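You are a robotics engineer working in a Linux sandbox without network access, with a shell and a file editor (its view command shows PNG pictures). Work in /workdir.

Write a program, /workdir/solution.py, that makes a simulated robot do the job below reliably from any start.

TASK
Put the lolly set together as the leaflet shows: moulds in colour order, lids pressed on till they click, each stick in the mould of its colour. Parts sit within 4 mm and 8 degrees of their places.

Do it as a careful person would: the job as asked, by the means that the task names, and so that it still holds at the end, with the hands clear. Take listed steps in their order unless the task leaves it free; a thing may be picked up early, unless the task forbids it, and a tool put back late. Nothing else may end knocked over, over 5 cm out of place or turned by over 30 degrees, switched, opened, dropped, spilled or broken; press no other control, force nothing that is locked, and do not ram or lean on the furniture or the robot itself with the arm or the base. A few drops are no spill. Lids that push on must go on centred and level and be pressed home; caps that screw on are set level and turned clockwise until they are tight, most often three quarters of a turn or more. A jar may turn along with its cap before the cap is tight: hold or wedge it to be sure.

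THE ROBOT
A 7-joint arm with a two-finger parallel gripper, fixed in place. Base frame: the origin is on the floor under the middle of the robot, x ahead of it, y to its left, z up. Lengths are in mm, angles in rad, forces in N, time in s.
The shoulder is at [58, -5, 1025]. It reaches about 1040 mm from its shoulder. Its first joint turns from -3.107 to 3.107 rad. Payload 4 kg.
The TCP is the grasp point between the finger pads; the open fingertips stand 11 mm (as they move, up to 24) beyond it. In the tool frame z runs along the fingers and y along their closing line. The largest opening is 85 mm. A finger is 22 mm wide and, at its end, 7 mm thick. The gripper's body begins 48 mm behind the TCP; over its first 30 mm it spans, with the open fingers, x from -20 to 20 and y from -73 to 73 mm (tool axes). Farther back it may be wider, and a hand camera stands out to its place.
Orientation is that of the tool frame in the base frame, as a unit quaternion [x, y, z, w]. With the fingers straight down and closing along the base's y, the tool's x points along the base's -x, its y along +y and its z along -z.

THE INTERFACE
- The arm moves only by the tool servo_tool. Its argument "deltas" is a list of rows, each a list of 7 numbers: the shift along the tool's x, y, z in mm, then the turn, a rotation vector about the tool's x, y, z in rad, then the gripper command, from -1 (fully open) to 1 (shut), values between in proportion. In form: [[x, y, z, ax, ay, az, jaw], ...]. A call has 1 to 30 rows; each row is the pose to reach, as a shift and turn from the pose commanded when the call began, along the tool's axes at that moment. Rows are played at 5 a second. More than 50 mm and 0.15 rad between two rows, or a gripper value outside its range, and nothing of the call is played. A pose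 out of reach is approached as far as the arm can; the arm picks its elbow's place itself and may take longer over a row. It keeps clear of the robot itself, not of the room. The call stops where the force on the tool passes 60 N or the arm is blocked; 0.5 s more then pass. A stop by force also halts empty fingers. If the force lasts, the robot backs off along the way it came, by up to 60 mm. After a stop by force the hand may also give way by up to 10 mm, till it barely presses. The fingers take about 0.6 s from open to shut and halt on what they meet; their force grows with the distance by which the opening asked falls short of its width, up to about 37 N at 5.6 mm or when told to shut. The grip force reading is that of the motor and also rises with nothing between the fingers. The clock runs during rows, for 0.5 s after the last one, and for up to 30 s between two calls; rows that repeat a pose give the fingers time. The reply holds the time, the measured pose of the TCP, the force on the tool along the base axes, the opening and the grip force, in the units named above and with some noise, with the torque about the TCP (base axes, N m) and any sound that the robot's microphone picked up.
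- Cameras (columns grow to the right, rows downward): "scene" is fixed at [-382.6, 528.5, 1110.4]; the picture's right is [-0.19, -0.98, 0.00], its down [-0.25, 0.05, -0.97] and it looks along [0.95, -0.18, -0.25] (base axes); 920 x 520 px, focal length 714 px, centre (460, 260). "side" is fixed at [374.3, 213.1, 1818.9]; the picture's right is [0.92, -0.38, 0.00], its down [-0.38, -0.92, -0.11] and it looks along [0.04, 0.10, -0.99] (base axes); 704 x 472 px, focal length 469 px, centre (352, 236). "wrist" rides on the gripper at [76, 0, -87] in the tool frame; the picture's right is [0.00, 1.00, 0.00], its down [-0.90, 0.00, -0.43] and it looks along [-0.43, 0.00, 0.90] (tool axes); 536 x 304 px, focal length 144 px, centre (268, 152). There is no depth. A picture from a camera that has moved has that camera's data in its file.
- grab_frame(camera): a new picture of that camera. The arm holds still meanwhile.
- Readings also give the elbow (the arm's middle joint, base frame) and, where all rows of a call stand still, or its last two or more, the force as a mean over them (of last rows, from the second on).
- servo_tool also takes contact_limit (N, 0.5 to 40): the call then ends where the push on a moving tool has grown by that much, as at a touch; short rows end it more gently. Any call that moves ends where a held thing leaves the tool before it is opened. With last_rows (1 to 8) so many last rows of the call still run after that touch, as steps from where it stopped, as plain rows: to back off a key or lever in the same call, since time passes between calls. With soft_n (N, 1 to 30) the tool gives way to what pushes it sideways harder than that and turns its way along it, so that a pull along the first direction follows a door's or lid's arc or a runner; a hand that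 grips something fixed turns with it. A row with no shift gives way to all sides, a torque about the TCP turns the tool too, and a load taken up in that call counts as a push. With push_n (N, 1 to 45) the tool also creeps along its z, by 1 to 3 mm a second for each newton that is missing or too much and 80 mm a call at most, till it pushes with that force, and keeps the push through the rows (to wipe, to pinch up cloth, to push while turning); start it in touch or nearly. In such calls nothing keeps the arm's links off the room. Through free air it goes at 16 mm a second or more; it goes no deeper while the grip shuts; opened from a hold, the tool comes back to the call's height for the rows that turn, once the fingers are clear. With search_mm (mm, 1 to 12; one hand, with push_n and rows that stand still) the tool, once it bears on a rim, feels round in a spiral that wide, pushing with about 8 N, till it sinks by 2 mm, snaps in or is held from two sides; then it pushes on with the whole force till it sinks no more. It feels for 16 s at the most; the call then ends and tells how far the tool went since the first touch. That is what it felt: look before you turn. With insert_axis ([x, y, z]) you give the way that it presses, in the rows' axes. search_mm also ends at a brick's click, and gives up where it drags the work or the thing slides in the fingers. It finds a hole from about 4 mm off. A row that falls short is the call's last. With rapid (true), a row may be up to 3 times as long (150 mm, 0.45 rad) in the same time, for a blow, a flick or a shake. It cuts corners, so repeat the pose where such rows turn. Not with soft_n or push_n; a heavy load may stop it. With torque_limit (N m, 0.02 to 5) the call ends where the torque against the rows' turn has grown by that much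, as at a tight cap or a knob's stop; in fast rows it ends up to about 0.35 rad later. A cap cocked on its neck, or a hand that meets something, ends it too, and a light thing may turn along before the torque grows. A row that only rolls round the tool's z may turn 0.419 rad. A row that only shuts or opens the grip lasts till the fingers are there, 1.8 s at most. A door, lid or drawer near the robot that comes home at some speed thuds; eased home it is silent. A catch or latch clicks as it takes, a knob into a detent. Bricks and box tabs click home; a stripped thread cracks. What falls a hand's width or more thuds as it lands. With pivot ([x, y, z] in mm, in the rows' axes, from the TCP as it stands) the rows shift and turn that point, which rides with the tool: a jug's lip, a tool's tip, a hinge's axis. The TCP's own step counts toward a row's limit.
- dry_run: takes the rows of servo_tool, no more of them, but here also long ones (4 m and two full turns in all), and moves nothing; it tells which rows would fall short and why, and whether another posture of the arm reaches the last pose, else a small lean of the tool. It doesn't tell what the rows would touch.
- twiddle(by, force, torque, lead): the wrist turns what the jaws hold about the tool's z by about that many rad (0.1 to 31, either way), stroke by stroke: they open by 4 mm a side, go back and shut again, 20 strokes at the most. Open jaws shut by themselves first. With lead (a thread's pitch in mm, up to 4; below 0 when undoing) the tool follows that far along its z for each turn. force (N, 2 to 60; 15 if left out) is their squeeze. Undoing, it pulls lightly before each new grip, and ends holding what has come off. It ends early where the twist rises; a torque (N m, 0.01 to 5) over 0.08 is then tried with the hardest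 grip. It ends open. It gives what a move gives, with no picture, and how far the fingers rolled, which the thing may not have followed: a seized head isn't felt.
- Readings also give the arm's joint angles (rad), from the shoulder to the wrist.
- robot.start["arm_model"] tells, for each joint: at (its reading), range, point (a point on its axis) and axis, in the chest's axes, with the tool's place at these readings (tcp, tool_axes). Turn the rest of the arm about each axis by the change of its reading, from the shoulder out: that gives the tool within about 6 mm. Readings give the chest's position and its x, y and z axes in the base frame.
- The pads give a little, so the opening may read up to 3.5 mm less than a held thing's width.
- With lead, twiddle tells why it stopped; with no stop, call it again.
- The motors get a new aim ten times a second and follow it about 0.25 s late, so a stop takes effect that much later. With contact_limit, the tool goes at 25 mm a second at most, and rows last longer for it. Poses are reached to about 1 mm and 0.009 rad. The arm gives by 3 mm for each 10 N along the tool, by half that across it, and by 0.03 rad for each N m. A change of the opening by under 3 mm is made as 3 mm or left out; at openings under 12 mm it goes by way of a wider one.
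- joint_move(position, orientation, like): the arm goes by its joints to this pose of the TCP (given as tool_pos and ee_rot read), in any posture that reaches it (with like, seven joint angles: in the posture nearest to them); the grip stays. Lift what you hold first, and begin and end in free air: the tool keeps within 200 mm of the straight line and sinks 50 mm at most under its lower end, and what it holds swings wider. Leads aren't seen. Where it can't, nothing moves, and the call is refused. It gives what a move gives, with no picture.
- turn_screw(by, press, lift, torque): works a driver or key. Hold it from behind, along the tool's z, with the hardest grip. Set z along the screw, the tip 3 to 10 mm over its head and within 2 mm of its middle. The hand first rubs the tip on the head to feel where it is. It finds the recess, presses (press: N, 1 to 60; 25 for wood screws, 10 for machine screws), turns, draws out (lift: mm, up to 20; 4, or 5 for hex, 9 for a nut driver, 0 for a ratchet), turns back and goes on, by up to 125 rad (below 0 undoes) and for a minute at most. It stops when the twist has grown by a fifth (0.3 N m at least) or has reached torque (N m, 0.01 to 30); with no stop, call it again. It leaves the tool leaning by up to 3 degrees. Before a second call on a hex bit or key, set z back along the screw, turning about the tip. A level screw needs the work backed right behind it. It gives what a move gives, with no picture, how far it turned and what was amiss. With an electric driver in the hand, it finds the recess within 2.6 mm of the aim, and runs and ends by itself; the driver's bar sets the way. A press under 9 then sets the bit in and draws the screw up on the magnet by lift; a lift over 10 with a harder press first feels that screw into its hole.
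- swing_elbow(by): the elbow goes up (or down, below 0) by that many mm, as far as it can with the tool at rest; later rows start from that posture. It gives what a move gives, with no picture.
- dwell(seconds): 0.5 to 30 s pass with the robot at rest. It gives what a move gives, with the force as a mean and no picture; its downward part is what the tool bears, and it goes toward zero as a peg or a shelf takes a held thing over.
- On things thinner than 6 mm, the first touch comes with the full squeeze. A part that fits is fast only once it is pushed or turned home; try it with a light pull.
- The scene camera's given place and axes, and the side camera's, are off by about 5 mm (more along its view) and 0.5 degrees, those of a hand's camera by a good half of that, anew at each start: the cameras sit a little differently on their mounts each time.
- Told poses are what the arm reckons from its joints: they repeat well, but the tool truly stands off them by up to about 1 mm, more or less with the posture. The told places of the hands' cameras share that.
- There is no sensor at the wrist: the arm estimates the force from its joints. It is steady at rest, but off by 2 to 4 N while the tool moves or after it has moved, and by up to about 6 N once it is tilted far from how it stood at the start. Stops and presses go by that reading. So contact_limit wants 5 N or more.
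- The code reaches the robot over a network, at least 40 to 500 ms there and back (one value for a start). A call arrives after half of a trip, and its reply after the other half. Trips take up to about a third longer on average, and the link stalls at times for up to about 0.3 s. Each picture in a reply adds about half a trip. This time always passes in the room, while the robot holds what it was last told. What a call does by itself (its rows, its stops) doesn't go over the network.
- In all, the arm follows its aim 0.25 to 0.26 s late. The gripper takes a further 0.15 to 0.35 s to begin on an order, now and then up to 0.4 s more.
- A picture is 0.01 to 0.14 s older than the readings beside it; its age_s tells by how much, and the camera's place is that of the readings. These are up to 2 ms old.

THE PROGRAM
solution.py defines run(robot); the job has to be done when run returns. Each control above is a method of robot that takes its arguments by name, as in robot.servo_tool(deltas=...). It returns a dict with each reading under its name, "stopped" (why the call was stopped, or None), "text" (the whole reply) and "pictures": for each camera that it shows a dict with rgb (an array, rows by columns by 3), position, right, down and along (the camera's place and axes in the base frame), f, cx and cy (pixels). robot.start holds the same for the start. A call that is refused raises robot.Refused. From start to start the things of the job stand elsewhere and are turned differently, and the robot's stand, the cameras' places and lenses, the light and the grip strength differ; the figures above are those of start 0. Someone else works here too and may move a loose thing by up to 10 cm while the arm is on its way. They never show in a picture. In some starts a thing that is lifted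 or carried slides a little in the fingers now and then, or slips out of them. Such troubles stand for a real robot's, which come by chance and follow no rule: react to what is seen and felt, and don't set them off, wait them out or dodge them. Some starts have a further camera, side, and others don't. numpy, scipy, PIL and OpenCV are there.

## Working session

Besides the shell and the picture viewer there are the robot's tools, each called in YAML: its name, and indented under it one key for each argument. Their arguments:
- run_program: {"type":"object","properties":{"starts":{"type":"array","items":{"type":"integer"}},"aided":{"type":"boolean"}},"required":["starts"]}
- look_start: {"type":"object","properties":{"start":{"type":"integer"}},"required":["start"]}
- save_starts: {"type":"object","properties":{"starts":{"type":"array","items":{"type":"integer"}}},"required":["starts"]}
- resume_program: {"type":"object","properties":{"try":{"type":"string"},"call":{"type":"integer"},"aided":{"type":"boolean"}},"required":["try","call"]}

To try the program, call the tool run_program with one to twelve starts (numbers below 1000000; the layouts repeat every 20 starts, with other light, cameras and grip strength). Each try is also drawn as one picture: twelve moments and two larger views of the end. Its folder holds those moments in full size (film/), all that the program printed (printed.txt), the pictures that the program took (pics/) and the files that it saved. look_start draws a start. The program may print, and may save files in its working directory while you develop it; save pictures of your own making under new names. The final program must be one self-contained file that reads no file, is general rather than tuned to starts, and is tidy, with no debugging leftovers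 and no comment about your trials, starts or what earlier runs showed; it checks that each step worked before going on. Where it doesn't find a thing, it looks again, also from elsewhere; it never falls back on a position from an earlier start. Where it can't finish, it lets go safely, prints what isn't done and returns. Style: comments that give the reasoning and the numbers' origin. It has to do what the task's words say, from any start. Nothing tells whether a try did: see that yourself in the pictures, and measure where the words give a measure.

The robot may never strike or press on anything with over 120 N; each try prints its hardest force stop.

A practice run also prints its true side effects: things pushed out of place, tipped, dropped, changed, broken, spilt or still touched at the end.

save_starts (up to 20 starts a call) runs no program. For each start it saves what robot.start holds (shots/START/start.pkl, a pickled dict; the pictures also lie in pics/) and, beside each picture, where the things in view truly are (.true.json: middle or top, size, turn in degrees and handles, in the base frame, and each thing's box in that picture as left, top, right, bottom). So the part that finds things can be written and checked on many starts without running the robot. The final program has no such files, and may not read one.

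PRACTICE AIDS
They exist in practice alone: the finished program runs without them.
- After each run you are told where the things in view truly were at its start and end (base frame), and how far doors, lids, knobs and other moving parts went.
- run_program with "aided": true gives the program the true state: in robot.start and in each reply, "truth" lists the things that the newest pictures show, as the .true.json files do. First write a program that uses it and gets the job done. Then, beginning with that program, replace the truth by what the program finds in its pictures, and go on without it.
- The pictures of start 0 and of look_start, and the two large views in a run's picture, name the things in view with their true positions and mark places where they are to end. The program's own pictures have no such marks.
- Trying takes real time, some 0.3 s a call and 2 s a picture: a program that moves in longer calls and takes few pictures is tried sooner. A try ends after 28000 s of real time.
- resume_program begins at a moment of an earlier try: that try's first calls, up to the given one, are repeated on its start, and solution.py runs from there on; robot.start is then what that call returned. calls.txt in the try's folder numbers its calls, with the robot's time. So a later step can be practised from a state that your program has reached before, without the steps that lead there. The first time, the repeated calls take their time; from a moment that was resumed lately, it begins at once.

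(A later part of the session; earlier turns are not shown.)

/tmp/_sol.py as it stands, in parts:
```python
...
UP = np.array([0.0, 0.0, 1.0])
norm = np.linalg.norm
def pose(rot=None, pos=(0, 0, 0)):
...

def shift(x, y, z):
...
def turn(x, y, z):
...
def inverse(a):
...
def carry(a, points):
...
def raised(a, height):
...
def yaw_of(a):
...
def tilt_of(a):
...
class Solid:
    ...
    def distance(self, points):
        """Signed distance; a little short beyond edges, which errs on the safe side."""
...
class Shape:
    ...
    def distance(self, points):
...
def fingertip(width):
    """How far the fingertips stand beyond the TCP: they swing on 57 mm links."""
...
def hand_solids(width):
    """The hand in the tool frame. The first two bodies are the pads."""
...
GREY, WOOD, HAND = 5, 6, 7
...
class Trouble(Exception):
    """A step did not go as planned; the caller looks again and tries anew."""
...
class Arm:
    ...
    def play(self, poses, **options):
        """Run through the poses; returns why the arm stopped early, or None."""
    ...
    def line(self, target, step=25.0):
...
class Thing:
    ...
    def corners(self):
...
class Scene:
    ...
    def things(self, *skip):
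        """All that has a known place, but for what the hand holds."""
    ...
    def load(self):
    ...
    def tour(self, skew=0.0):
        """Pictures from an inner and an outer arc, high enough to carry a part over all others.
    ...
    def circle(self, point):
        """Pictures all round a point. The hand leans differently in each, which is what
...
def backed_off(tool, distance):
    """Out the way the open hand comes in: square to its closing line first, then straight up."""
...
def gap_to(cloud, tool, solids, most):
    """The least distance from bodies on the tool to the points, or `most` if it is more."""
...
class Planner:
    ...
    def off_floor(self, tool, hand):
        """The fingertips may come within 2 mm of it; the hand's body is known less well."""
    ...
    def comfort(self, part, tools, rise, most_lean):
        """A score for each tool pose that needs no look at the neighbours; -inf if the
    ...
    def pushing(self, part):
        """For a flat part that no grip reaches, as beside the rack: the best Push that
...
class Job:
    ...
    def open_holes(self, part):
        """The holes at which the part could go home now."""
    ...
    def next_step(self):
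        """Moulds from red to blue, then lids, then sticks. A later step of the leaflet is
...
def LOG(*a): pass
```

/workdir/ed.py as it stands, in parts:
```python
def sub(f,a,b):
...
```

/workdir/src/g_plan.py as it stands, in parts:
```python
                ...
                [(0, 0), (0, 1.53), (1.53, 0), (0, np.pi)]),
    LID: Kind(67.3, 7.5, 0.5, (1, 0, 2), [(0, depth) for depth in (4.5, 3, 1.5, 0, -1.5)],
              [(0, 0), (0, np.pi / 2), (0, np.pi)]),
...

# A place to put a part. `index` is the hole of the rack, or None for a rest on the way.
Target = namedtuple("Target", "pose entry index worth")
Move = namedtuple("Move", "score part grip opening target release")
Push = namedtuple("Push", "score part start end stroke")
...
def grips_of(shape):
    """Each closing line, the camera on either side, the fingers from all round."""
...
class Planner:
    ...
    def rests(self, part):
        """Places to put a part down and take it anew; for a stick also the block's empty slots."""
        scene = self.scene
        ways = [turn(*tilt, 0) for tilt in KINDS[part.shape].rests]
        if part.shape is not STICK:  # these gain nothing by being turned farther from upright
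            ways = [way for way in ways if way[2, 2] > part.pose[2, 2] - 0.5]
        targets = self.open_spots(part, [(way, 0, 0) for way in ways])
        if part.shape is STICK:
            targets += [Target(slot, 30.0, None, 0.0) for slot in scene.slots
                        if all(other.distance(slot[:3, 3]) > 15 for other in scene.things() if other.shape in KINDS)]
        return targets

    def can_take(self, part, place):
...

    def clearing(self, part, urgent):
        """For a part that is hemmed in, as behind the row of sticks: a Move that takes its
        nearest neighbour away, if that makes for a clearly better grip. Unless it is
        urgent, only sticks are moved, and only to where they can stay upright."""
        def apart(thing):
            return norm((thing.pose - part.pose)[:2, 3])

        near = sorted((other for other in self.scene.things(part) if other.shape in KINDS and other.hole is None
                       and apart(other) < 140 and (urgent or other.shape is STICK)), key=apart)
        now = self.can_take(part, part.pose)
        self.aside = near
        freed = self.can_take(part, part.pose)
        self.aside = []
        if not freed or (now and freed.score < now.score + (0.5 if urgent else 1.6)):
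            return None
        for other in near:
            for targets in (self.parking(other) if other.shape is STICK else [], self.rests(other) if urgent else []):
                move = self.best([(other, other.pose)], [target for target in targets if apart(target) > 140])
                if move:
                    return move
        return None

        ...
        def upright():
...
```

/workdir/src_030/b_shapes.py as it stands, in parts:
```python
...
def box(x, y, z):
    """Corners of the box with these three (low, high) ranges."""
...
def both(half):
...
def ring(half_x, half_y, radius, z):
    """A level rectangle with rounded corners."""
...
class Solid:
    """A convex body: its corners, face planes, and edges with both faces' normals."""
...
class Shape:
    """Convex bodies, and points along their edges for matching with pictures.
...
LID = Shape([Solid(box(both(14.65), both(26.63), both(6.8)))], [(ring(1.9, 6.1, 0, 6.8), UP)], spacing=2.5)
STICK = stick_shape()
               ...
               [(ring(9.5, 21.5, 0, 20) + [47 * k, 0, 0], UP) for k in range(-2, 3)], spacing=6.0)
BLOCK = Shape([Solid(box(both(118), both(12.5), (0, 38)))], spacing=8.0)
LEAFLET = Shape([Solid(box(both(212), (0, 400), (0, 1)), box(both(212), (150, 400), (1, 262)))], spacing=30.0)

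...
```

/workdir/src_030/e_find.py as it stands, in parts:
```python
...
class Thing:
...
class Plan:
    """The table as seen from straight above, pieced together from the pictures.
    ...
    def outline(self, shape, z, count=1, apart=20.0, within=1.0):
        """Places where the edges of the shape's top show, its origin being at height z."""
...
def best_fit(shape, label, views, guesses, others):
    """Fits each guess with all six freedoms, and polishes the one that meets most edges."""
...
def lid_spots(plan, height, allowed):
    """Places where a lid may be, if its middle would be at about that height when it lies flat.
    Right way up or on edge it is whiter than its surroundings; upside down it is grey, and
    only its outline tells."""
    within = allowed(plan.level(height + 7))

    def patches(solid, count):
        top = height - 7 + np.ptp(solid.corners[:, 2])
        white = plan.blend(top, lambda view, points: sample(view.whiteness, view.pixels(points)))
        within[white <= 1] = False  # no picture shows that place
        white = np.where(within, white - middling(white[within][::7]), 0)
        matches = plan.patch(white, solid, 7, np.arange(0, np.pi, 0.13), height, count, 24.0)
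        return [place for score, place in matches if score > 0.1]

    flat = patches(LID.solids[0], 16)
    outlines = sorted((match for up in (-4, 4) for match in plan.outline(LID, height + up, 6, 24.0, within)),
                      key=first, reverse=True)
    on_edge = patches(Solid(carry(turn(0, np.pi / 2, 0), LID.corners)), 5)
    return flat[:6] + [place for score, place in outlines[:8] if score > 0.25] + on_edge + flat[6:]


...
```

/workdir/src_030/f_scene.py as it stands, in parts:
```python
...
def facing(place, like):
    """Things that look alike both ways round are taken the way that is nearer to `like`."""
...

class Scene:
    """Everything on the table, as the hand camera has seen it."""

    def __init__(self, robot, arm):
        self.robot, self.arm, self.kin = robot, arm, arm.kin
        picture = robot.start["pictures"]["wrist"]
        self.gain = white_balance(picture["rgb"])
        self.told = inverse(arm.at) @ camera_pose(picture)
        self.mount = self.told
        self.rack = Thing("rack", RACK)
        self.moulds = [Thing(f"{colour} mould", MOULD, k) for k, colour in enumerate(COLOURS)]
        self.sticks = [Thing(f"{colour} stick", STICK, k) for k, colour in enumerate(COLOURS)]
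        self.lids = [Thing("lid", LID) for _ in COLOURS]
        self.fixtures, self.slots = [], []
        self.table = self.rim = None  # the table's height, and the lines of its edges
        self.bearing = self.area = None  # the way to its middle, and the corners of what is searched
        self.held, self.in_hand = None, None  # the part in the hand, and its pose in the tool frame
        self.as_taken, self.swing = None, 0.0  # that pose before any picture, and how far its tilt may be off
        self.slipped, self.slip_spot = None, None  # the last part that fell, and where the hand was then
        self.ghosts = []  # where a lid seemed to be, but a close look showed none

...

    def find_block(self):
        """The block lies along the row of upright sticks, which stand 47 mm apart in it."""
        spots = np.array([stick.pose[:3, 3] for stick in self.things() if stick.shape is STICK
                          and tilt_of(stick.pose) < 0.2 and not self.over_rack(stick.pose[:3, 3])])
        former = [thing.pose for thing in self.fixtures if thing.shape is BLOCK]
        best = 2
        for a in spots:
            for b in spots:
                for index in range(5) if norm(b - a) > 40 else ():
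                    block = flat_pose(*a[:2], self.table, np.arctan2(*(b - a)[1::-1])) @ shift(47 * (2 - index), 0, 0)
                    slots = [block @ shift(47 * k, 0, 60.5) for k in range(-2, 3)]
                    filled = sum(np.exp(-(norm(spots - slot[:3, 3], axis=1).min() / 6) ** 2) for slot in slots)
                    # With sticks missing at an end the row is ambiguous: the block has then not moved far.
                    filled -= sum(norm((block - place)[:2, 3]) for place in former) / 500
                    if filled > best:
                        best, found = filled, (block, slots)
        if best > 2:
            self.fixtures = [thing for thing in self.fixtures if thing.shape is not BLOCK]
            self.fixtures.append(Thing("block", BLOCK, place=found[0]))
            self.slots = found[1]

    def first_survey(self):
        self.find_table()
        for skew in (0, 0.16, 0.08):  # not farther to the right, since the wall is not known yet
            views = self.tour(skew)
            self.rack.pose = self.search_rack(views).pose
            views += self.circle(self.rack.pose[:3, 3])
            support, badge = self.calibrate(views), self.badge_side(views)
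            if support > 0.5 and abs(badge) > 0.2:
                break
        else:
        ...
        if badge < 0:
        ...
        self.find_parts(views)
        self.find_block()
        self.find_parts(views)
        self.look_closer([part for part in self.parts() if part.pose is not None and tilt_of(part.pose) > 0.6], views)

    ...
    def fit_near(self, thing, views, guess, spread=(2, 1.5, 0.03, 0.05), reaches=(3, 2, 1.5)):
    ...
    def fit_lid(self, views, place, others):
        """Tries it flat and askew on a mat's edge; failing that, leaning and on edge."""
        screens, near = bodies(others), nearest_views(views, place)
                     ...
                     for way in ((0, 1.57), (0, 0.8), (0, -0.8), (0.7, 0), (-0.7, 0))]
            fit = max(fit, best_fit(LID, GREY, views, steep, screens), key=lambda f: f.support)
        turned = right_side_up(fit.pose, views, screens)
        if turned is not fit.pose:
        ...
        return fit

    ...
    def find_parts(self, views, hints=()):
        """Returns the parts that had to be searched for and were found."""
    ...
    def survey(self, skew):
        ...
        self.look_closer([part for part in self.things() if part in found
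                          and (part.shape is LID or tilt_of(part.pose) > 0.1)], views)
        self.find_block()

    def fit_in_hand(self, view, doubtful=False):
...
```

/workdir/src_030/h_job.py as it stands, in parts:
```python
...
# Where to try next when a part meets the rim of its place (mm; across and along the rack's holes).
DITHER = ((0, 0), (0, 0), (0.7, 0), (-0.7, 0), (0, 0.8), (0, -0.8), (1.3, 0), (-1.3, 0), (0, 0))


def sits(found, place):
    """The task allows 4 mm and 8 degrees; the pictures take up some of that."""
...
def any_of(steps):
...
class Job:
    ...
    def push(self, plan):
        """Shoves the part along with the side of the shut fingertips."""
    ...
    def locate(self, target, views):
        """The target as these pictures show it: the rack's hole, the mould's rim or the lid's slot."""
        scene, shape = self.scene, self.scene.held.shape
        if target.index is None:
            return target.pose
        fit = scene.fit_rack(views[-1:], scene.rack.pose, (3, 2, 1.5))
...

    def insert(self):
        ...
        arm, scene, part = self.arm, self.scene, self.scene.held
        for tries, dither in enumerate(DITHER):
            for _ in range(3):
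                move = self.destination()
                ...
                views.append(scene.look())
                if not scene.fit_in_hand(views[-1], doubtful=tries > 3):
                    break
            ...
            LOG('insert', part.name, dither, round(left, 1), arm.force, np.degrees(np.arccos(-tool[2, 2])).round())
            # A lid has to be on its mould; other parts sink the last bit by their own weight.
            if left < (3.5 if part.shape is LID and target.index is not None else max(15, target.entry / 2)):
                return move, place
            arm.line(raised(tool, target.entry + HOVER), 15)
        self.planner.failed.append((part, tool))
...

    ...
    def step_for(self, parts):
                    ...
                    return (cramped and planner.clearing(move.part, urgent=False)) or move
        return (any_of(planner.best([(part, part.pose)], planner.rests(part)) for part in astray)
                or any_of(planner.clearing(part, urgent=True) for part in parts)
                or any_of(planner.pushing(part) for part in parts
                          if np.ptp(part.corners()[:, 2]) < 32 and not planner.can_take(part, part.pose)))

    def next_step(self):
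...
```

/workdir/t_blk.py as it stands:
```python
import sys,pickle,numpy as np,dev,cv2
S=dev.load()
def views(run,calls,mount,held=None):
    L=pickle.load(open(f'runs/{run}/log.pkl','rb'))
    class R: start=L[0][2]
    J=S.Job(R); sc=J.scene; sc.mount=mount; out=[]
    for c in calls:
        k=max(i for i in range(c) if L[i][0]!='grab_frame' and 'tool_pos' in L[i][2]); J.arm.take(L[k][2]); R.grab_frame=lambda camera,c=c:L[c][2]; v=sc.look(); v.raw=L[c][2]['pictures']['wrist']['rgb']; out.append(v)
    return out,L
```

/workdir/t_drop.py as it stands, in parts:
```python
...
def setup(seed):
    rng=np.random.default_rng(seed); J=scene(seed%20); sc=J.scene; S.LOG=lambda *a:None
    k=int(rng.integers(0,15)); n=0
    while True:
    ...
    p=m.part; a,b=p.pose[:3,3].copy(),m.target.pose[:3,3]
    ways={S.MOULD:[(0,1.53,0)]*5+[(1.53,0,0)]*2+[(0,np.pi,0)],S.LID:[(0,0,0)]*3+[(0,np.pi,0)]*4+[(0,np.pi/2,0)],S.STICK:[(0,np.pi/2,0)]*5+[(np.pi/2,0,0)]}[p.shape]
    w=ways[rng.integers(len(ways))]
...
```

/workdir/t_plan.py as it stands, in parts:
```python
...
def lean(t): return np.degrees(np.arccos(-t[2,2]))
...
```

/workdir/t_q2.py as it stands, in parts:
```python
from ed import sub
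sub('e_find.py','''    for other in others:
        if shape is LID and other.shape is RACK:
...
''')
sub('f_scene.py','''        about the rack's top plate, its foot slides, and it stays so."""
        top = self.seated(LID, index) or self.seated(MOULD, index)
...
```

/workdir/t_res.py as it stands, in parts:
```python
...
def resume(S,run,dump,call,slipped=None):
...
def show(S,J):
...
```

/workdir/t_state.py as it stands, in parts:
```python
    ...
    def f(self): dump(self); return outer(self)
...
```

```bash
cd /workdir; python - <<'E'
from ed import sub
sub('b_shapes.py','''BLOCK = Shape([Solid(box(both(118), both(12.5), (0, 38)))], spacing=8.0)
''','''BLOCK = Shape([Solid(box(both(115), both(15), (8, 39)))],  # it stands on a mat
              [(ring(1.7, 5.6, 0, 39) + [47 * k, 0, 0], UP) for k in range(-2, 3)], spacing=5.5)
''')
sub('f_scene.py','''    def find_block(self):
        """The block lies along the row of upright sticks, which stand 47 mm apart in it."""
''','''    def set_block(self, place):
        self.fixtures = [thing for thing in self.fixtures if thing is not self.block]
        self.block = Thing("block", BLOCK, WOOD, place)
        self.fixtures.append(self.block)
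        self.slots = slots_of(place)

    def fit_block(self, views, guesses):
        """Tells whether it is at one of these places. It is loose, and so is its mat."""
        fit = max((self.fit_near(self.block, views, guess, (3, 0.3, 1e-3, 0.02), (4, 3, 2, 1.5, 1.2))
                   for guess in guesses), key=lambda f: f.support)
        LOG('block', '', len(views), fit)
        if fit.support > 0.4:
            self.set_block(facing(fit.pose, self.block.pose))
        return fit.support > 0.4

    def find_block(self, views):
        """The block lies along the row of upright sticks, which stand 47 mm apart in it.
        With under three of them left, only its own outline tells."""
''')
sub('f_scene.py','''        former = [thing.pose for thing in self.fixtures if thing.shape is BLOCK]
        best = 2
''','''        best = 2
''')
sub('f_scene.py','''                    slots = [block @ shift(47 * k, 0, 60.5) for k in range(-2, 3)]
                    filled = sum(np.exp(-(norm(spots - slot[:3, 3], axis=1).min() / 6) ** 2) for slot in slots)
                    # With sticks missing at an end the row is ambiguous: the block has then not moved far.
                    filled -= sum(norm((block - place)[:2, 3]) for place in former) / 500
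                    if filled > best:
                        best, found = filled, (block, slots)
        if best > 2:
            self.fixtures = [thing for thing in self.fixtures if thing.shape is not BLOCK]
            self.fixtures.append(Thing("block", BLOCK, place=found[0]))
            self.slots = found[1]
''','''                    gaps = np.array([norm(spots - slot[:3, 3], axis=1).min() for slot in slots_of(block)])
                    filled = np.exp(-(gaps / 6) ** 2).sum()
                    # With sticks missing at an end the row is ambiguous: the block has then not moved far.
                    filled -= norm((block - self.block.pose)[:2, 3]) / 500 if self.block else 0
                    if filled > best:
                        best, found = filled, block
        if best > 2:
            self.set_block(facing(found, self.block.pose) if self.block else found)
        if self.block and not self.fit_block(views, [self.block.pose]) and best <= 2:
            self.fit_block(views, [place for _, place in Plan(views, self.area).outline(BLOCK, self.table, 8)])
''')
sub('f_scene.py','''class Scene:
''','''def slots_of(block):
    """The places of the five sticks that stand in the block."""
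    return [block @ shift(47 * k, 0, 60.5) for k in range(-2, 3)]


class Scene:
''')
sub('f_scene.py','''        self.fixtures, self.slots = [], []
''','''        self.fixtures, self.block, self.slots = [], None, []
''')
sub('f_scene.py','''        self.find_block()
        self.find_parts(views)
''','''        self.find_block(views)
        self.find_parts(views)
''')
sub('f_scene.py','''tilt_of(part.pose) > 0.1)], views)
        self.find_block()
''','''tilt_of(part.pose) > 0.1)], views)
        self.find_block(views)
''')
sub('g_plan.py','''# A place to put a part. `index` is the hole of the rack, or None for a rest on the way.
Target = namedtuple("Target", "pose entry index worth")
''','''# A place to put a part. `index` is the hole of the rack, or None for a rest on the way;
# for a rest in the block, `slot` tells which.
Target = namedtuple("Target", "pose entry index worth slot", defaults=[None])
''')
sub('g_plan.py','''[Target(slot, 30.0, None, 0.0) for slot in scene.slots
''','''[Target(slot, 31.0, None, 0.0, k) for k, slot in enumerate(scene.slots)
''')
sub('h_job.py','''DITHER = ((0, 0), (0, 0), (0.7, 0), (-0.7, 0), (0, 0.8), (0, -0.8), (1.3, 0), (-1.3, 0), (0, 0))
''','''DITHER = ((0, 0), (0, 0), (0.7, 0), (-0.7, 0), (0, 0.8), (0, -0.8), (1.3, 0), (-1.3, 0), (0, 0))
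# A stick that is held by its narrow sides can swing only its thin way, which the camera hardly sees.
SWUNG_DITHER = [(x, 0) for x in (0, 0, 0.7, -0.7, 1.4, -1.4, 2.1, -2.1, 2.8, -2.8)]
''')
sub('h_job.py','''        """The target as these pictures show it: the rack's hole, the mould's rim or the lid's slot."""
        scene, shape = self.scene, self.scene.held.shape
        if target.index is None:
''','''        """The target as these pictures show it: the rack's hole, the mould's rim or a slot."""
        scene, shape = self.scene, self.scene.held.shape
        if target.slot is not None:
            if not scene.fit_block(views, [scene.block.pose]) and not self.fresh:
                raise Trouble("the block is not where it was")
            return facing(scene.slots[target.slot], target.pose)
        if target.index is None:
''')
sub('h_job.py','''        for tries, dither in enumerate(DITHER):
''','''        edgewise = part.shape is STICK and self.grip.axis == 1
        for tries, dither in enumerate(SWUNG_DITHER if edgewise else DITHER):
''')
sub('h_job.py','''doubtful=tries > 3):''','''doubtful=tries > 3 and not edgewise):''')
sub('h_job.py','''            # A lid has to be on its mould; other parts sink the last bit by their own weight.
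            if left < (3.5 if part.shape is LID and target.index is not None else max(15, target.entry / 2)):
''','''            # A lid has to be on its mould; other parts sink the last bit by their own weight.
            if left < (3.5 if part.shape is LID and target.index is not None else
                       8 if target.slot is not None else max(15, target.entry / 2)):
''')
# lid on its short end
sub('e_find.py','''    Right way up or on edge it is whiter''','''    Right way up, on edge or on end it is whiter''')
sub('e_find.py','''    on_edge = patches(Solid(carry(turn(0, np.pi / 2, 0), LID.corners)), 5)
    return flat[:6] + [place for score, place in outlines[:8] if score > 0.25] + on_edge + flat[6:]
''','''    on_edge, on_end = (patches(Solid(carry(turn(*axis * np.pi / 2), LID.corners)), 4) for axis in np.eye(3)[1::-1])
    return flat[:6] + [place for score, place in outlines[:8] if score > 0.25] + on_edge + on_end + flat[6:]
''')
sub('f_scene.py','''failing that, leaning and on edge."""''','''failing that, leaning, on edge and on end."""''')
sub('f_scene.py','''            fit = max(fit, best_fit(LID, GREY, views, steep, screens), key=lambda f: f.support)
''','''            steep += [raised(place, up) @ turn(1.57, 0, 0) for up in (15.5, 23.5)]
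            fit = max(fit, best_fit(LID, GREY, views, steep, screens), key=lambda f: f.support)
''')
E
grep -n "slots\|BLOCK" t_plan.py t_res.py t_state.py t_edge.py stress_tail.py | cut -c1-220; sed -n 1,25p t_plan.py | cut -c1-260; grep -n "trouble" runs/030_start1231/log.txt | cut -c1-100
```

```text
t_plan.py:9:    sc.slots,sc.table,sc.rim,sc.bearing=d['slots'],d['table'],d['rim'],d['bearing']
t_res.py:7:    for k in 'mount table rim bearing area slots'.split(): setattr(sc,k,d[k])
t_state.py:10:               start={k:v for k,v in L[0][2].items() if k not in('pictures','truth')},**{k:getattr(sc,k) for k in 'mount table rim bearing area slots'.split()},wall=sc.kin.wall)
t_state.py:25:    for k in 'mount table rim bearing area slots'.split(): setattr(sc,k,d[k])
stress_tail.py:44:            mv=_shift(sc,[t for t in sc.fixtures if t.shape is BLOCK]+[p for p in sc.sticks if sc.over_block(p.pose[:3,3])],20,80,.15)
stress_tail.py:45:            if mv is not None: sc.slots=[mv@p for p in sc.slots]
import sys,time,numpy as np,dev,pickle
S=dev.load()
class FakeRobot: pass
def scene(n):
    d=pickle.load(open(f'scenes2/{n}.pkl','rb'))
    R=FakeRobot(); R.start={**pickle.load(open('shots/0/start.pkl','rb')),**d['start']}; J=S.Job(R); sc=J.scene
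    for t,(n_,p) in zip([sc.rack]+sc.parts(),d['things']): t.pose=p
    sc.fixtures=[S.Thing(n_,getattr(S,n_.upper()),place=p) for n_,p in d['fixtures']]
    sc.slots,sc.table,sc.rim,sc.bearing=d['slots'],d['table'],d['rim'],d['bearing']
    sc.kin.wall=d['wall']
    return J
def lean(t): return np.degrees(np.arccos(-t[2,2]))
def play(J,steps=30):
    sc,P,arm=J.scene,J.planner,J.arm; out=''; worst=0; T0=time.process_time()
    arm.aim=sc.kin.stance(sc.kin.around(sc.bearing,450,1020),0.3)
    for _ in range(steps):
        t0=time.process_time()
        try: m=J.next_step()
        except S.Trouble as e: out+=f' <{e}>'; break
        worst=max(worst,time.process_time()-t0)
        if not m: break
        if time.process_time()-T0>250: out+=" <SLOW>"; break
        if isinstance(m,S.Push):
            out+=' PUSH%.0f(l%.0f g%.1f)'%(S.norm(m.stroke),lean(m.start),P.finger_room(m.part,m.start)); m.part.pose=S.shift(*m.stroke)@m.part.pose; continue
        a=m.part.pose@m.grip.hold; b=m.target.pose@m.grip.hold; s=''; arm.width=m.opening; gap=P.room(a,m.grip,P.cloud(m.part))[0]
93:86 trouble drop
276:265 trouble drop
576:302 trouble the lid is not where it was
1019:394 trouble the lid can't be found
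1309:425 trouble the lid can't be found
1574:455 trouble the lid can't be found
1831:500 trouble drop
```

```bash
cd /workdir; cat > t_blk4.py <<'E'
from t_blk import *
import time
for run,dump,calls,surv in (('030_start1332',40,(605,610,712,830,971),((654,683),(793,803),(836,867))),('030_start1736',46,(787,865,979),((986,1007),)),('030_start120',35,(578,593),()),('030_start1433',51,(744,755),())):
    d=pickle.load(open(f'dumps/st_{run}_{dump}.pkl','rb')); blk=dict(d['fixtures'])['block']
    L=pickle.load(open(f'runs/{run}/log.pkl','rb')); calls=[max(i for i in range(c+1) if L[i][0]=='grab_frame') for c in calls]
    class R: start=L[0][2]
    J=S.Job(R); sc=J.scene
    for k in 'mount table rim bearing area'.split(): setattr(sc,k,d[k])
    sc.rack.pose=d['things'][0][0]; sc.fixtures=[S.Thing(n,getattr(S,n.upper()),place=p) for n,p in d['fixtures'] if n!='block']
    S.LOG=lambda *a:print('     sup %.2f seen %.0f'%(a[-1].support,a[-1].seen),end='')
    def rel(): r=S.inverse(blk)@sc.block.pose; return np.r_[r[:3,3],np.degrees(S.yaw_of(r))].round(1)
    print(run)
    sc.set_block(blk); vs,_=views(run,[i for i in range(dump) if L[i][0]=='grab_frame'],d['mount']); sc.fit_block(vs,[blk]); print(' first',rel()); blk=sc.block.pose
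    vs,_=views(run,calls,d['mount'])
    for c,v in zip(calls,vs):
        sc.set_block(blk); print(' ',c,sc.fit_block([v],[blk]),rel())
    for a,b in surv:
        vs,_=views(run,[i for i in range(a,b) if L[i][0]=='grab_frame'],d['mount']); sc.set_block(blk); t=time.time(); sc.find_block(vs); print(' survey',a,len(vs),rel(),round(time.time()-t,1))
E
timeout 300 python t_blk4.py
```

```text
030_start1332
     sup 0.60 seen 297 first [ 0.6  0.2  0.3 -0. ]
     sup 0.67 seen 32  605 True [-0.4  0.5  0.   0.3]
     sup 0.63 seen 32  610 True [-0.5  0.3  0.   0.1]
     sup 0.65 seen 32  712 True [-0.5  0.5  0.   0.4]
     sup 0.14 seen 50  830 False [ 0.  0.  0. -0.]
     sup 0.15 seen 50  971 False [ 0.  0.  0. -0.]
     sup 0.81 seen 310 survey 654 12 [-0.1  0.7  0.5  0.3] 0.1
     sup 0.15 seen 209     sup 0.62 seen 181 survey 793 3 [41.2 -5.3 -0.3  7.7] 1.6
     sup 0.13 seen 340     sup 0.71 seen 337 survey 836 12 [40.4 -6.6 -0.1  7.5] 2.0
030_start1736
     sup 0.53 seen 299 first [-0.3  0.2  0.2 -0.2]
     sup 0.46 seen 67  787 True [ 0.5 -0.   0.   0.1]
     sup 0.45 seen 75  865 True [-0.6  0.   0.   0.1]
     sup 0.74 seen 35  979 True [-1.4  0.5 -0.   0.3]
     sup 0.83 seen 277 survey 986 8 [-1.4  0.2  0.3  0.1] 0.1
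030_start120
     sup 0.60 seen 243 first [-0.3 -0.4  0.2  0. ]
     sup 0.72 seen 67  578 True [3.  0.3 0.  0.3]
     sup 0.71 seen 67  593 True [2.7 0.3 0.  0.1]
030_start1433
     sup 0.63 seen 310 first [-0.6 -0.   0.1  0.1]
     sup 0.55 seen 65  744 True [-0.9 -2.6  0.   0.7]
     sup 0.54 seen 66  755 True [-1.1 -2.5  0.   0.6]
```

```bash
cd /workdir; timeout 400 python t_state.py 030_start1231:266; python - <<'E'
import pickle
L=pickle.load(open('runs/030_start1231/log.pkl','rb'))
print([(i,L[i][0][:4]) for i in range(262,304)])
print([(t['centre'],t['tilt'],t['yaw']) for t in L[394][2].get('truth') or L[390][2].get('truth') or [] if 'lid' in t['name']])
E
```

```text
('030_start1231', [36, 54, 73, 117, 134, 154, 172, 190, 206, 227, 250])
[(262, 'serv'), (263, 'serv'), (264, 'serv'), (265, 'serv'), (266, 'dwel'), (267, 'serv'), (268, 'serv'), (269, 'serv'), (270, 'serv'), (271, 'serv'), (272, 'grab'), (273, 'serv'), (274, 'grab'), (275, 'serv'), (276, 'grab'), (277, 'serv'), (278, 'grab'), (279, 'serv'), (280, 'grab'), (281, 'serv'), (282, 'grab'), (283, 'serv'), (284, 'grab'), (285, 'serv'), (286, 'grab'), (287, 'serv'), (288, 'grab'), (289, 'serv'), (290, 'grab'), (291, 'serv'), (292, 'grab'), (293, 'serv'), (294, 'swin'), (295, 'grab'), (296, 'swin'), (297, 'serv'), (298, 'grab'), (299, 'serv'), (300, 'swin'), (301, 'serv'), (302, 'grab'), (303, 'dwel')]
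[([585.0, 274.0, 766.0], 90, -99.0), ([335.0, 317.0, 839.0], 0, 180.0), ([492.0, 317.0, 839.0], 0, -180.0), ([439.0, 316.0, 839.0], 0, 0.0), ([389.0, 318.0, 840.0], 0, 0.0)]
```

```bash
cd /workdir; cat > t_end.py <<'E'
import dev,time,numpy as np
from t_res import *
S=dev.load()
J=resume(S,'030_start1231',250,271); sc=J.scene
b=[t for t in sc.fixtures if t.shape is S.BLOCK][0]; sc.fixtures.remove(b); sc.set_block(b.pose)
lid=[p for p in sc.lids if p.hole is None]; print(len(lid)); 
for p in lid: p.pose=None
sc.slipped=lid[0]; sc.slip_spot=np.array([560,270,900.])
def LOG(*a):
    if a[0]=='lid?' and np.linalg.norm(a[1][:2]-[585,274])<40: print(a[1],a[3],a[4],a[5],'sup %.2f seen %.0f'%(a[6].support,a[6].seen))
S.LOG=LOG
vs=sc.tour(0); t=time.time(); sc.find_parts(vs); print(time.time()-t); show(S,J)
vs+=sc.circle(sc.slip_spot)[:3]
for p in lid: p.pose=None
sc.find_parts(vs); show(S,J)
if lid[0].pose is not None:
    from t_plan import play
    import t_plan; t_plan.S=S; S.LOG=lambda *a:None
    print(play(J,8))
E
timeout 500 python t_end.py; python t_crop.py 030_start1231 272 302 585 274 766
```

```text
3
[583.86 273.39 751.16] [585.43 273.62 767.16] 89 0.48 sup 0.64 seen 121
10.280764818191528
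   red stick (array([637.9, 194.6, 799.9]), 0, array([0., 0., 1.]))
   orange stick (array([727. ,  84.9, 800.8]), 0, array([0., 0., 1.]))
   yellow stick (array([608.2, 230.8, 800.7]), 0, array([0., 0., 1.]))
   green stick (array([698.3, 120.2, 800.3]), 0, array([0., 0., 1.]))
   blue stick (array([667.5, 157.8, 800.4]), 0, array([0., 0., 1.]))
   lid (array([658.6, -20.1, 753.5]), 18, array([ 0.29, -0.09,  0.95]))
   lid (array([632.9,  83.3, 755.8]), 0, array([0., 0., 1.]))
   lid (array([585.4, 273.6, 767.2]), 89, array([0.01, 1.  , 0.01]))
[586.36 275.89 751.16] [583.98 273.66 766.29] 92 0.5 sup 0.64 seen 146
   red stick (array([637.7, 194.2, 800. ]), 0, array([0., 0., 1.]))
   orange stick (array([727. ,  84.9, 800.8]), 0, array([0., 0., 1.]))
   yellow stick (array([607.7, 230.9, 800.5]), 0, array([0., 0., 1.]))
   green stick (array([698.3, 120.2, 800.3]), 0, array([0., 0., 1.]))
   blue stick (array([667.6, 157.8, 800.6]), 0, array([0., 0., 1.]))
   lid (array([632.9,  83.4, 755.1]), 0, array([0., 0., 1.]))
   lid (array([658.5, -20.1, 753.1]), 17, array([ 0.28, -0.09,  0.95]))
   lid (array([584. , 273.7, 766.3]), 92, array([-0.02,  1.  , -0.04]))
.. <the lid can't be taken> left 6 worst 0s
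302 [('yellow lolly stick', [608.0, 231.0, 800.0], 1, -51.0), ('drip lid', [585.0, 274.0, 766.0], 90, -99.0)]
```

```bash
cd /workdir; sed -i "s/    sc.kin.wall=d\['wall'\]/    sc.kin.wall=d['wall']; b=[t for t in sc.fixtures if t.shape is S.BLOCK][0]; sc.fixtures.remove(b); sc.set_block(b.pose)/" t_plan.py
sed "s/S.LID:\[(0,0,0)\]\*3+\[(0,np.pi,0)\]\*4+\[(0,np.pi\/2,0)\]/S.LID:[(np.pi\/2,0,0)]/; s/k=int(rng.integers(0,15))/k=int(rng.integers(5,10))/" t_drop.py > t_drop_end.py; time timeout 300 python t_drop_end.py 0 8 | cut -c1-230; time timeout 250 python t_drop.py -1 124 136 146 159 169 175| cut -c1-200
```

```text
0 L0 yellow stick t90 r687 block 31: Ly9>9(s3.9 g5 a212).. [S2y32>58 to None t0 s2.0 g8]... left 0 worst 2s
1 L1 lid t90 r512 rack 52: Lx9>9(s3.7 g8 a204) Lx4>4(s3.3 g8 a148) <the lid can't be taken> left 6 worst 1s
2 L2 lid t90 r473 block 130: [Lz45>45 to None t90 s-2.2 g7] [Ly32>43 to None t15 s2.3 g8]...... left 0 worst 37s
3 L3 lid t90 r595 block 3: <the lid can't be taken> left 6 worst 0s
124 L4 red stick t90 r461 rack 14: [S0y38>52 to None t0 s1.4 g8].. left 0 worst 8s
136 L16 blue stick t90 r748 block 29: [S4y0>0 to None t90 s0.8 g8] [S4y45>45 to None t0 s2.5 g8]. left 0 worst 19s
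146 L6 green stick t90 r653 block 17: [S3y0>0 to None t90 s0.5 g8] [S3y45>45 to None t0 s2.5 g8].. left 0 worst 20s
159 L19 yellow stick t90 r621 block 1: [S2y0>0 to None t90 s0.3 g7] [S2y45>45 to None t0 s2.4 g8].. left 0 worst 20s
169 L9 green stick t90 r759 block 18:. PUSH45(l9 g12.0) [S3y32>58 to None t0 s0.2 g6]. left 0 worst 21s
175 L15 orange stick t90 r677 block 25:. [S1y0>0 to None t90 s0.6 g8] [S1y45>45 to None t0 s2.1 g8]... left 0 worst 20s
real	5m0.018s
user	0m1.025s
sys	0m0.084s

real	2m39.770s
user	4m59.391s
sys	0m0.640s
```

```bash
cd /workdir; python - <<'E'
from ed import sub
sub('g_plan.py','''for depth in (4.5, 3, 1.5, 0, -1.5)],''','''for depth in (4.5, 3, 1.5, 0, -1.5, -12)],''')
E
python - <<'E'
import dev,numpy as np
S=dev.load(); g=S.grips_of(S.LID); print(len(g))
print(sorted({(x.axis,round(np.degrees(np.arccos(-x.hold[2,2]))),x.area) for x in g if (x.hold[:3,3]@x.hold[:3,2]+S.fingertip(x.width))<-8})[:60])
E
time timeout 420 python t_drop_end.py -1 1 2 3 4 5 6 | cut -c1-230
```

```text
1216
[(0, 58, np.float64(88.0)), (0, 74, np.float64(172.0)), (0, 90, np.float64(196.0)), (0, 106, np.float64(172.0)), (0, 122, np.float64(88.0)), (2, 90, np.float64(84.0)), (2, 90, np.float64(100.0)), (2, 90, np.float64(112.0)), (2, 90, np.float64(132.0)), (2, 90, np.float64(192.0)), (2, 90, np.float64(208.0)), (2, 90, np.float64(220.0)), (2, 90, np.float64(244.0)), (2, 90, np.float64(308.0))]
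1 L1 lid t90 r512 rack 52: Lx9>9(s3.7 g8 a204) Lx4>4(s3.3 g8 a148) [Lz38>52 to None t90 s-1.7 g5] [Ly16>16 to None t90 s1.9 g8] [Ly45>45 to None t0 s3.0 g8]...... left 0 worst 36s
2 L2 lid t90 r473 block 130: [Lz39>51 to None t90 s-0.8 g8] [Ly32>43 to None t15 s2.1 g8]...... left 0 worst 37s
3 L3 lid t90 r595 block 3: [S0x0>0 to 1 t0 s5.8 g8] <the lid can't be taken> left 6 worst 38s
4 L4 lid t90 r701 block 51: [Lz39>51 to None t90 s-0.2 g8] [Ly0>0 to None t90 s2.6 g8] [Ly58>32 to None t0 s3.2 g8]. [S1x32>32 to 0 t0 s4.6 g8] [S3x16>16 to 2 t0 s4.9 g8] [S4x9>9 to 1 t0 s4.4 g8] Ly24>24(s2.6 g6 a128)..... left 0 
5 L5 lid t90 r500 lid 39: Lx9>9(s3.8 g8 a232) [Lz38>52 to None t90 s-0.4 g8] [Ly32>43 to None t15 s2.2 g8]...... left 0 worst 22s
6 L6 lid t90 r462 rack 64:.. [Lx32>59 to None t15 s0.1 g6]...... left 0 worst 18s
real	3m23.068s
user	5m58.974s
sys	0m2.276s
```

```bash
cd /workdir; time timeout 500 python t_plan.py | cut -c1-170; python mk_final.py && cp final.py solution.py
```

```text
0:......... [S2x4>4 to 1 t0 s5.2 g8] Ly9>9(s3.9 g5 a212)..... left 0 worst 1s
1:........ Lx9>9(s3.7 g8 a204) Lx4>4(s3.3 g8 a148)..... left 0 worst 1s
2:......... Lx9>9(s3.7 g8 a204)..... left 0 worst 0s
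3:............... left 0 worst 0s
4:......... [S1x32>32 to 0 t0 s4.6 g8] [S3x16>16 to 2 t0 s4.9 g8] [S4x9>9 to 1 t0 s4.4 g8] Ly24>24(s2.6 g6 a128)..... left 0 worst 0s
5:......... Lx9>9(s3.8 g8 a232)..... left 0 worst 1s
6:.. [M2y9>2 to None t88 s3.0 g8] [M2y43>45 to None t0 s3.9 g8]............. left 0 worst 29s
7:.. [M2y4>2 to None t88 s3.0 g8] [M2y36>52 to None t0 s3.7 g8]............. left 0 worst 29s
8:......... [S1x16>16 to 2 t0 s5.1 g8] [S3x9>9 to 0 t0 s5.4 g8] Ly24>24(s2.8 g5 a156)..... left 0 worst 1s
9:........ Lx4>4(s3.7 g8 a248) Lx4>4(s3.2 g6 a212)..... left 0 worst 1s
10:.. [M2y5>2 to None t88 s2.9 g8] [M2y36>52 to None t0 s3.7 g8]....... [S1x4>4 to 0 t0 s5.6 g8] [S3x0>0 to 2 t0 s5.8 g8]...... left 0 worst 38s
11:............... left 0 worst 0s
12:......... [S1x0>0 to 0 t0 s5.8 g8]...... left 0 worst 0s
13:......... <the lid can't be taken> left 6 worst 0s
14:........ Ly4>24(s4.2 g8 a224) [S4x4>4 to 2 t0 s5.7 g8] [S3x9>9 to 1 t0 s5.3 g8] [S0x0>0 to 3 t0 s4.3 g8]...... left 0 worst 1s
15:............... left 0 worst 0s
16:.. [M2y3>2 to None t88 s3.0 g8] [M2y43>45 to None t0 s3.8 g8]............. left 0 worst 34s
17:.. [M2y19>18 to None t88 s2.6 g8] [M2y43>45 to None t0 s3.8 g8]....... Ly35>24(s3.9 g8 a188)..... left 0 worst 34s
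18:......... Lx11>9(s3.9 g8 a232)..... left 0 worst 0s
19:.. [M2y3>2 to None t88 s3.0 g8] [M2y36>52 to None t0 s3.7 g8]..... Ly9>9(s4.1 g5 a212). [S1x16>16 to 2 t0 s5.0 g8] [S3x9>9 to 0 t0 s5.2 g8] Ly24>24(s4.2 g8 a188)..... 
unused {'run': 2402}
2409 lines
real	4m29.248s
user	8m16.596s
sys	0m1.042s
```

```bash
cd /workdir; grep "^13:" plan.txt | cut -c1-200; cat > t_13.py <<'E'
import numpy as np,sys,cv2
from t_plan import S,scene,play
ims=[]
for n in map(int,sys.argv[1:]):
    J=scene(n); sc=J.scene; P=J.planner; S.LOG=lambda *a:None
    for _ in range(9):
        m=J.next_step(); m.part.pose=m.target.pose.copy()
        if m.target.index in J.open_holes(m.part): m.part.hole=m.target.index
    lid=[l for l in sc.lids if l.hole is None][0]; r=S.inverse(sc.block.pose)@lid.pose
    pts=S.carry(lid.pose,S.LID.skin)
    print(n,'lid in block frame',r[:3,3].round(1),'yaw',np.degrees(S.yaw_of(r)).round(),'tilt',np.degrees(S.tilt_of(r)).round(),'gap',sc.block.distance(pts).min().round(1),'r',S.norm(lid.pose[:2,3]-sc.kin.shoulder[:2]).round(),[(t.name,t.distance(pts).min().round()) for t in sc.things(lid) if t.distance(pts).min()<60])
    im=np.full((500,500,3),255,np.uint8)
    for t in sc.things():
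        for s in t.shape.solids:
            c=(S.carry(t.pose,s.corners)[:,:2]-lid.pose[:2,3])*[2,-2]+250; cv2.polylines(im,[cv2.convexHull(c.astype(np.int32))],True,(0,0,255) if t is lid else (0,0,0))
    d=sc.kin.shoulder[:2]-lid.pose[:2,3]; cv2.line(im,(250,250),tuple((d*[1,-1]+250).astype(int)),(255,0,0)); ims.append(im)
cv2.imwrite('v/a.jpg',np.hstack(ims))
E
timeout 300 python t_13.py 13 4 8
```

```text
13:......... [S1x16>16 to 2 t0 s5.2 g8] [S3x9>9 to 0 t0 s5.5 g8] [Ly27>45 to None t0 s-0.6 g3] Ly24>24(s3.8 g8 a188)..... left 0 worst 2s
13 lid in block frame [-138.4  -16.2   11.6] yaw -2.0 tilt 18.0 gap 6.4 r 781.0 [('mat', np.float64(1.0)), ('block', np.float64(6.0)), ('orange stick', np.float64(26.0))]
4 lid in block frame [-76.7 -47.4  14.8] yaw -92.0 tilt 0.0 gap 16.9 r 806.0 [('mat', np.float64(-0.0)), ('block', np.float64(17.0)), ('orange stick', np.float64(27.0)), ('green stick', np.float64(27.0)), ('blue stick', np.float64(49.0))]
8 lid in block frame [79.3 47.7 15.6] yaw 95.0 tilt 0.0 gap 15.9 r 781.0 [('mat', np.float64(1.0)), ('block', np.float64(16.0)), ('orange stick', np.float64(27.0)), ('green stick', np.float64(26.0)), ('blue stick', np.float64(52.0))]
```

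View /workdir/v/a.jpg

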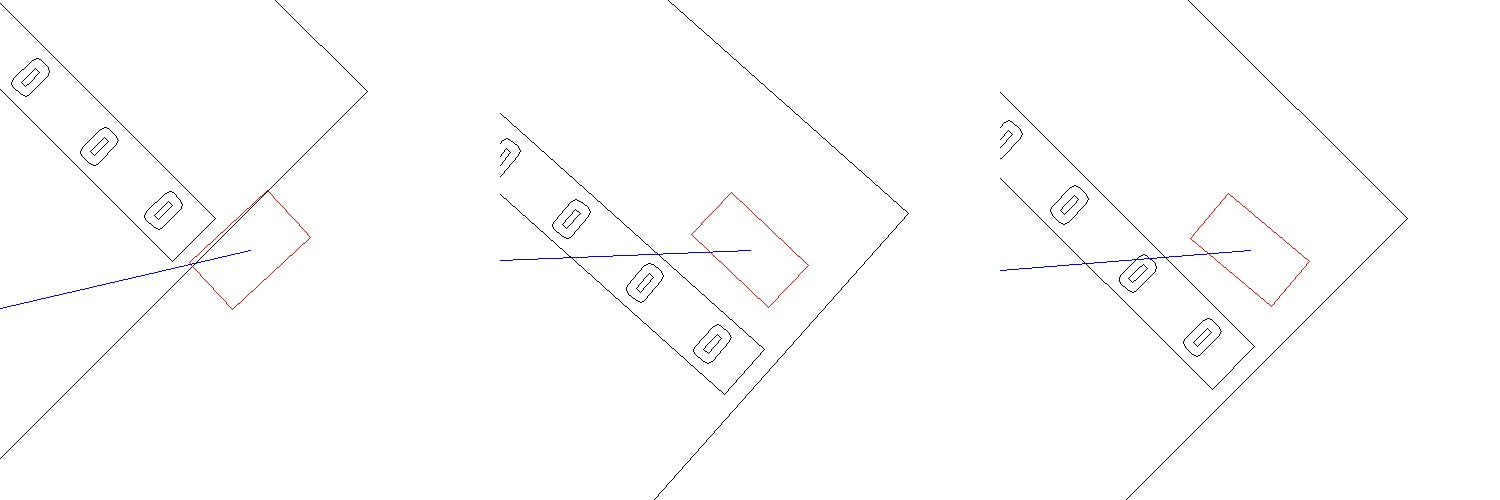

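```bash
cd /workdir; ls -d runs/*start13 runs/*start33 runs/*start1433 runs/*start1332 2>/dev/null; for r in runs/*; do s=${r##*start}; if [ $((s%20)) = 13 ] && [ -f $r/log.txt ]; then echo $r; grep -E "insert lid|insert .*stick|trouble|pushed" $r/log.txt | cut -c1-100 | head -14; fi; done
```

```text
runs/006_start13
runs/011_start13
runs/017_start13
runs/026_start1433
runs/030_start1332
runs/030_start1433
runs/017_start13
132 insert lid (0, 0) -0.1 [-1.  -0.5  3. ] 0.0
153 insert lid (0, 0) 6.7 [-1.9 -0.5  0.9] 0.0
160 insert lid (0, 0) -0.9 [-0.7 -1.   0.8] 0.0
179 insert lid (0, 0) -0.7 [-1.1 -0.7  1.5] 0.0
197 trouble the arm stopped on its way: stopped in row 8: the held thing left the tool; the commande
243 insert lid (0, 0) 0.1 [-1.4 -0.4  3.1] 0.0
263 insert orange stick (0, 0) 0.2 [-0.3  0.4  4.1] 16.0
280 insert green stick (0, 0) -0.2 [-0.5  0.1  4. ] 9.0
290 pushed lid [-25.5 -37.1   0. ] [0.6 0.  0.6] [-0.8 -1.   1.4]
292 trouble the lid did not go where it was pushed
337 insert lid (0, 0) -0.1 [-2.  -1.2  1.6] 16.0
354 insert orange stick (0, 0) -0.1 [-1.6 -0.3  3.6] 0.0
370 insert green stick (0, 0) 0.4 [-1.3 -0.5  3.7] 1.0
387 insert red stick (0, 0) -0.2 [-1.   0.5  3.9] 4.0
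runs/026_start1433
66 trouble the arm stopped on its way: stopped in row 12: the held thing left the tool; the commande
170 insert lid (0, 0) 0.7 [-1.   0.4  4.3] 0.0
190 insert lid (0, 0) -0.2 [ 0.7 -0.6  2.8] 3.0
210 insert lid (0, 0) 0.3 [0.  1.3 1.9] 3.0
232 insert lid (0, 0) -0.5 [-0.4  0.7  1.3] 10.0
261 insert orange stick (0, 0) -0.4 [0.9 1.3 1.8] 16.0
278 insert green stick (0, 0) -0.8 [-0.5 -0.7  1. ] 9.0
296 insert lid (0, 0) 0.1 [-0.6  0.6  0.6] 44.0
313 insert lid (0, 0) -0.1 [-1.2  0.4  3.1] 16.0
332 insert lid (0, 0) -0.3 [0.2 0.1 0.5] 9.0
352 insert orange stick (0, 0) -1.3 [ 0.6 -0.2  1. ] 0.0
368 insert green stick (0, 0) -0.9 [0.4 0.3 0.7] 0.0
385 insert red stick (0, 0) -1.5 [ 0.  -0.2  0. ] 5.0
401 insert yellow stick (0, 0) -0.7 [-0.9 -0.8  0.6] 1.0
runs/030_start1433
80 trouble drop
209 insert lid (0, 0) -0.1 [-1.4 -0.1  2.8] 0.0
229 trouble drop
275 insert lid (0, 0) 7.4 [0.1 0.2 0.8] 0.0
282 insert lid (0, 0) -0.2 [ 0.2 -1.7  2.7] 0.0
303 insert lid (0, 0) 0.1 [0.2 0.1 3. ] 0.0
325 trouble drop
364 trouble the arm stopped on its way: stopped in row 5: the held thing left the tool; the commande
410 insert lid (0, 0) 0.1 [0.8 0.3 1.8] 2.0
413 trouble the lid does not sit as it should
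458 insert lid (0, 0) 2.3 [-1.1 -0.5 -0.5] 37.0
461 trouble the lid does not sit as it should
496 insert lid (0, 0) -0.9 [-1.1 -2.4  0.7] 34.0
520 insert lid (0, 0) -0.0 [-0.6 -1.6  1.6] 5.0
```

```bash
cd /workdir; cat > t_13b.py <<'E'
import numpy as np,sys,time
from t_plan import S,scene,play,lean
J=scene(13); sc=J.scene; P=J.planner; S.LOG=lambda *a:None
for _ in range(9):
    m=J.next_step(); m.part.pose=m.target.pose.copy()
    if m.target.index in J.open_holes(m.part): m.part.hole=m.target.index
lid=[l for l in sc.lids if l.hole is None][0]
P.aside=[s for s in sc.sticks if S.norm((s.pose-lid.pose)[:2,3])<140]
G=S.grips_of(S.LID); tools=lid.pose@np.array([g.hold for g in G]); c=P.comfort(lid,tools,45,1.45); rows=[]
for g,t,s in zip(G,tools,c):
    if not np.isfinite(s): continue
    h=S.hand_solids(g.width+8)
    if not P.off_floor(t,S.hand_solids(g.width)) or not P.off_floor(t,h): continue
    gaps={}
    for th in sc.things(*P.aside):
        if th.shape is S.MAT: continue
        cl=S.carry(th.pose,th.shape.skin)
        for d in (0,18,45):
            for k,so in enumerate(h):
                gaps[th.name if th is not lid else 'self',d,k]=S.gap_to(cl,S.backed_off(t,d),[so],8.)
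    k=min(gaps,key=gaps.get); rows.append((round(gaps[k],1),k,g.axis,round(lean(t)),g.area,round(s,1)))
for r in sorted(rows,key=lambda r:-r[0])[:12]: print(r)
print(len(rows),np.isfinite(c).sum())
for aside in ([],P.aside):
    P.aside=aside; t=time.time(); p=P.pushing(lid); print('push',p and (p.score,p.stroke),time.time()-t)
E
timeout 400 python t_13b.py
```

```text
(np.float64(-1.5), ('block', 0, 0), 1, 27, np.float64(252.0), np.float64(-0.9))
(np.float64(-1.5), ('block', 0, 0), 1, 27, np.float64(228.0), np.float64(-0.9))
(np.float64(-1.5), ('block', 0, 0), 1, 27, np.float64(184.0), np.float64(-0.9))
(np.float64(-1.5), ('block', 0, 0), 1, 27, np.float64(144.0), np.float64(-0.9))
(np.float64(-1.5), ('block', 0, 0), 1, 34, np.float64(216.0), np.float64(-0.8))
(np.float64(-1.5), ('block', 0, 1), 1, 27, np.float64(252.0), np.float64(-0.9))
(np.float64(-1.5), ('block', 0, 1), 1, 27, np.float64(228.0), np.float64(-0.9))
(np.float64(-1.5), ('block', 0, 1), 1, 27, np.float64(184.0), np.float64(-0.9))
(np.float64(-1.5), ('block', 0, 1), 1, 27, np.float64(144.0), np.float64(-0.9))
(np.float64(-1.6), ('block', 0, 4), 1, 27, np.float64(276.0), np.float64(-0.9))
(np.float64(-1.6), ('block', 0, 4), 1, 34, np.float64(244.0), np.float64(-0.8))
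(np.float64(-1.6), ('block', 0, 5), 1, 27, np.float64(276.0), np.float64(-0.9))
21 65
push None 7.862420320510864
push (np.float64(8.778071837341834), array([-25.42, -37.13,   0.  ])) 4.5329084396362305
```

```bash
cd /workdir; python - <<'E'
from ed import sub
sub('g_plan.py','''    def clearing(self, part, urgent):
        """For a part that is hemmed in, as behind the row of sticks: a Move that takes its
        nearest neighbour away, if that makes for a clearly better grip. Unless it is
        urgent, only sticks are moved, and only to where they can stay upright."""
        def apart(thing):
            return norm((thing.pose - part.pose)[:2, 3])

''','''    def clearing(self, part, urgent, for_push=False):
        """For a part that is hemmed in, as behind the row of sticks: a Move that takes its
        nearest neighbour away, if that makes for a clearly better grip, or for a push. Unless
        it is urgent, only sticks are moved, and only to where they can stay upright."""
        def apart(thing):
            return norm((thing.pose - part.pose)[:2, 3])

''')
sub('g_plan.py','''        freed = self.can_take(part, part.pose)
''','''        freed = near and (self.pushing(part) if for_push else self.can_take(part, part.pose))
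''')
sub('h_job.py','''        return (any_of(planner.best([(part, part.pose)], planner.rests(part)) for part in astray)
                or any_of(planner.clearing(part, urgent=True) for part in parts)
                or any_of(planner.pushing(part) for part in parts
                          if np.ptp(part.corners()[:, 2]) < 32 and not planner.can_take(part, part.pose)))
''','''        stuck = [part for part in parts if np.ptp(part.corners()[:, 2]) < 32 and not planner.can_take(part, part.pose)]
        return (any_of(planner.best([(part, part.pose)], planner.rests(part)) for part in astray)
                or any_of(planner.clearing(part, urgent=True) for part in parts)
                or any_of(planner.pushing(part) for part in stuck)
                or any_of(planner.clearing(part, urgent=True, for_push=True) for part in stuck))
''')
E
time timeout 300 python t_plan.py 13 19 | cut -c1-270; timeout 280 python t_drop.py -1 122 151 53 | cut -c1-250
```

```text
13:......... [S1x16>16 to 2 t0 s5.2 g8] PUSH90(l24 g12.0)...... left 0 worst 19s
19:.. [M2y3>2 to None t88 s3.0 g8] [M2y36>52 to None t0 s3.7 g8]..... Ly9>9(s4.1 g5 a212). [S1x16>16 to 2 t0 s5.0 g8] [S3x9>9 to 0 t0 s5.2 g8] Ly24>24(s4.2 g8 a188)..... left 0 worst 30s
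122 L2 yellow stick t90 r605 rack 19:.. <the yellow stick can't be taken> left 1 worst 18s
151 L11 red stick t90 r580 block 4:.... <the red stick can't be taken> left 1 worst 20s
53 L13 red stick t90 r564 block 72:. [S0y0>0 to None t90 s1.2 g8] [S0y45>45 to None t0 s2.5 g8]... left 0 worst 10s
real	0m54.980s
user	1m30.261s
sys	0m0.215s
```

```bash
cd /workdir; python mk_final.py && cp final.py solution.py; grep -c LOG solution.py; grep -n "truth\|open(" solution.py
```

```text
unused {'run': 2403}
2410 lines
0
```

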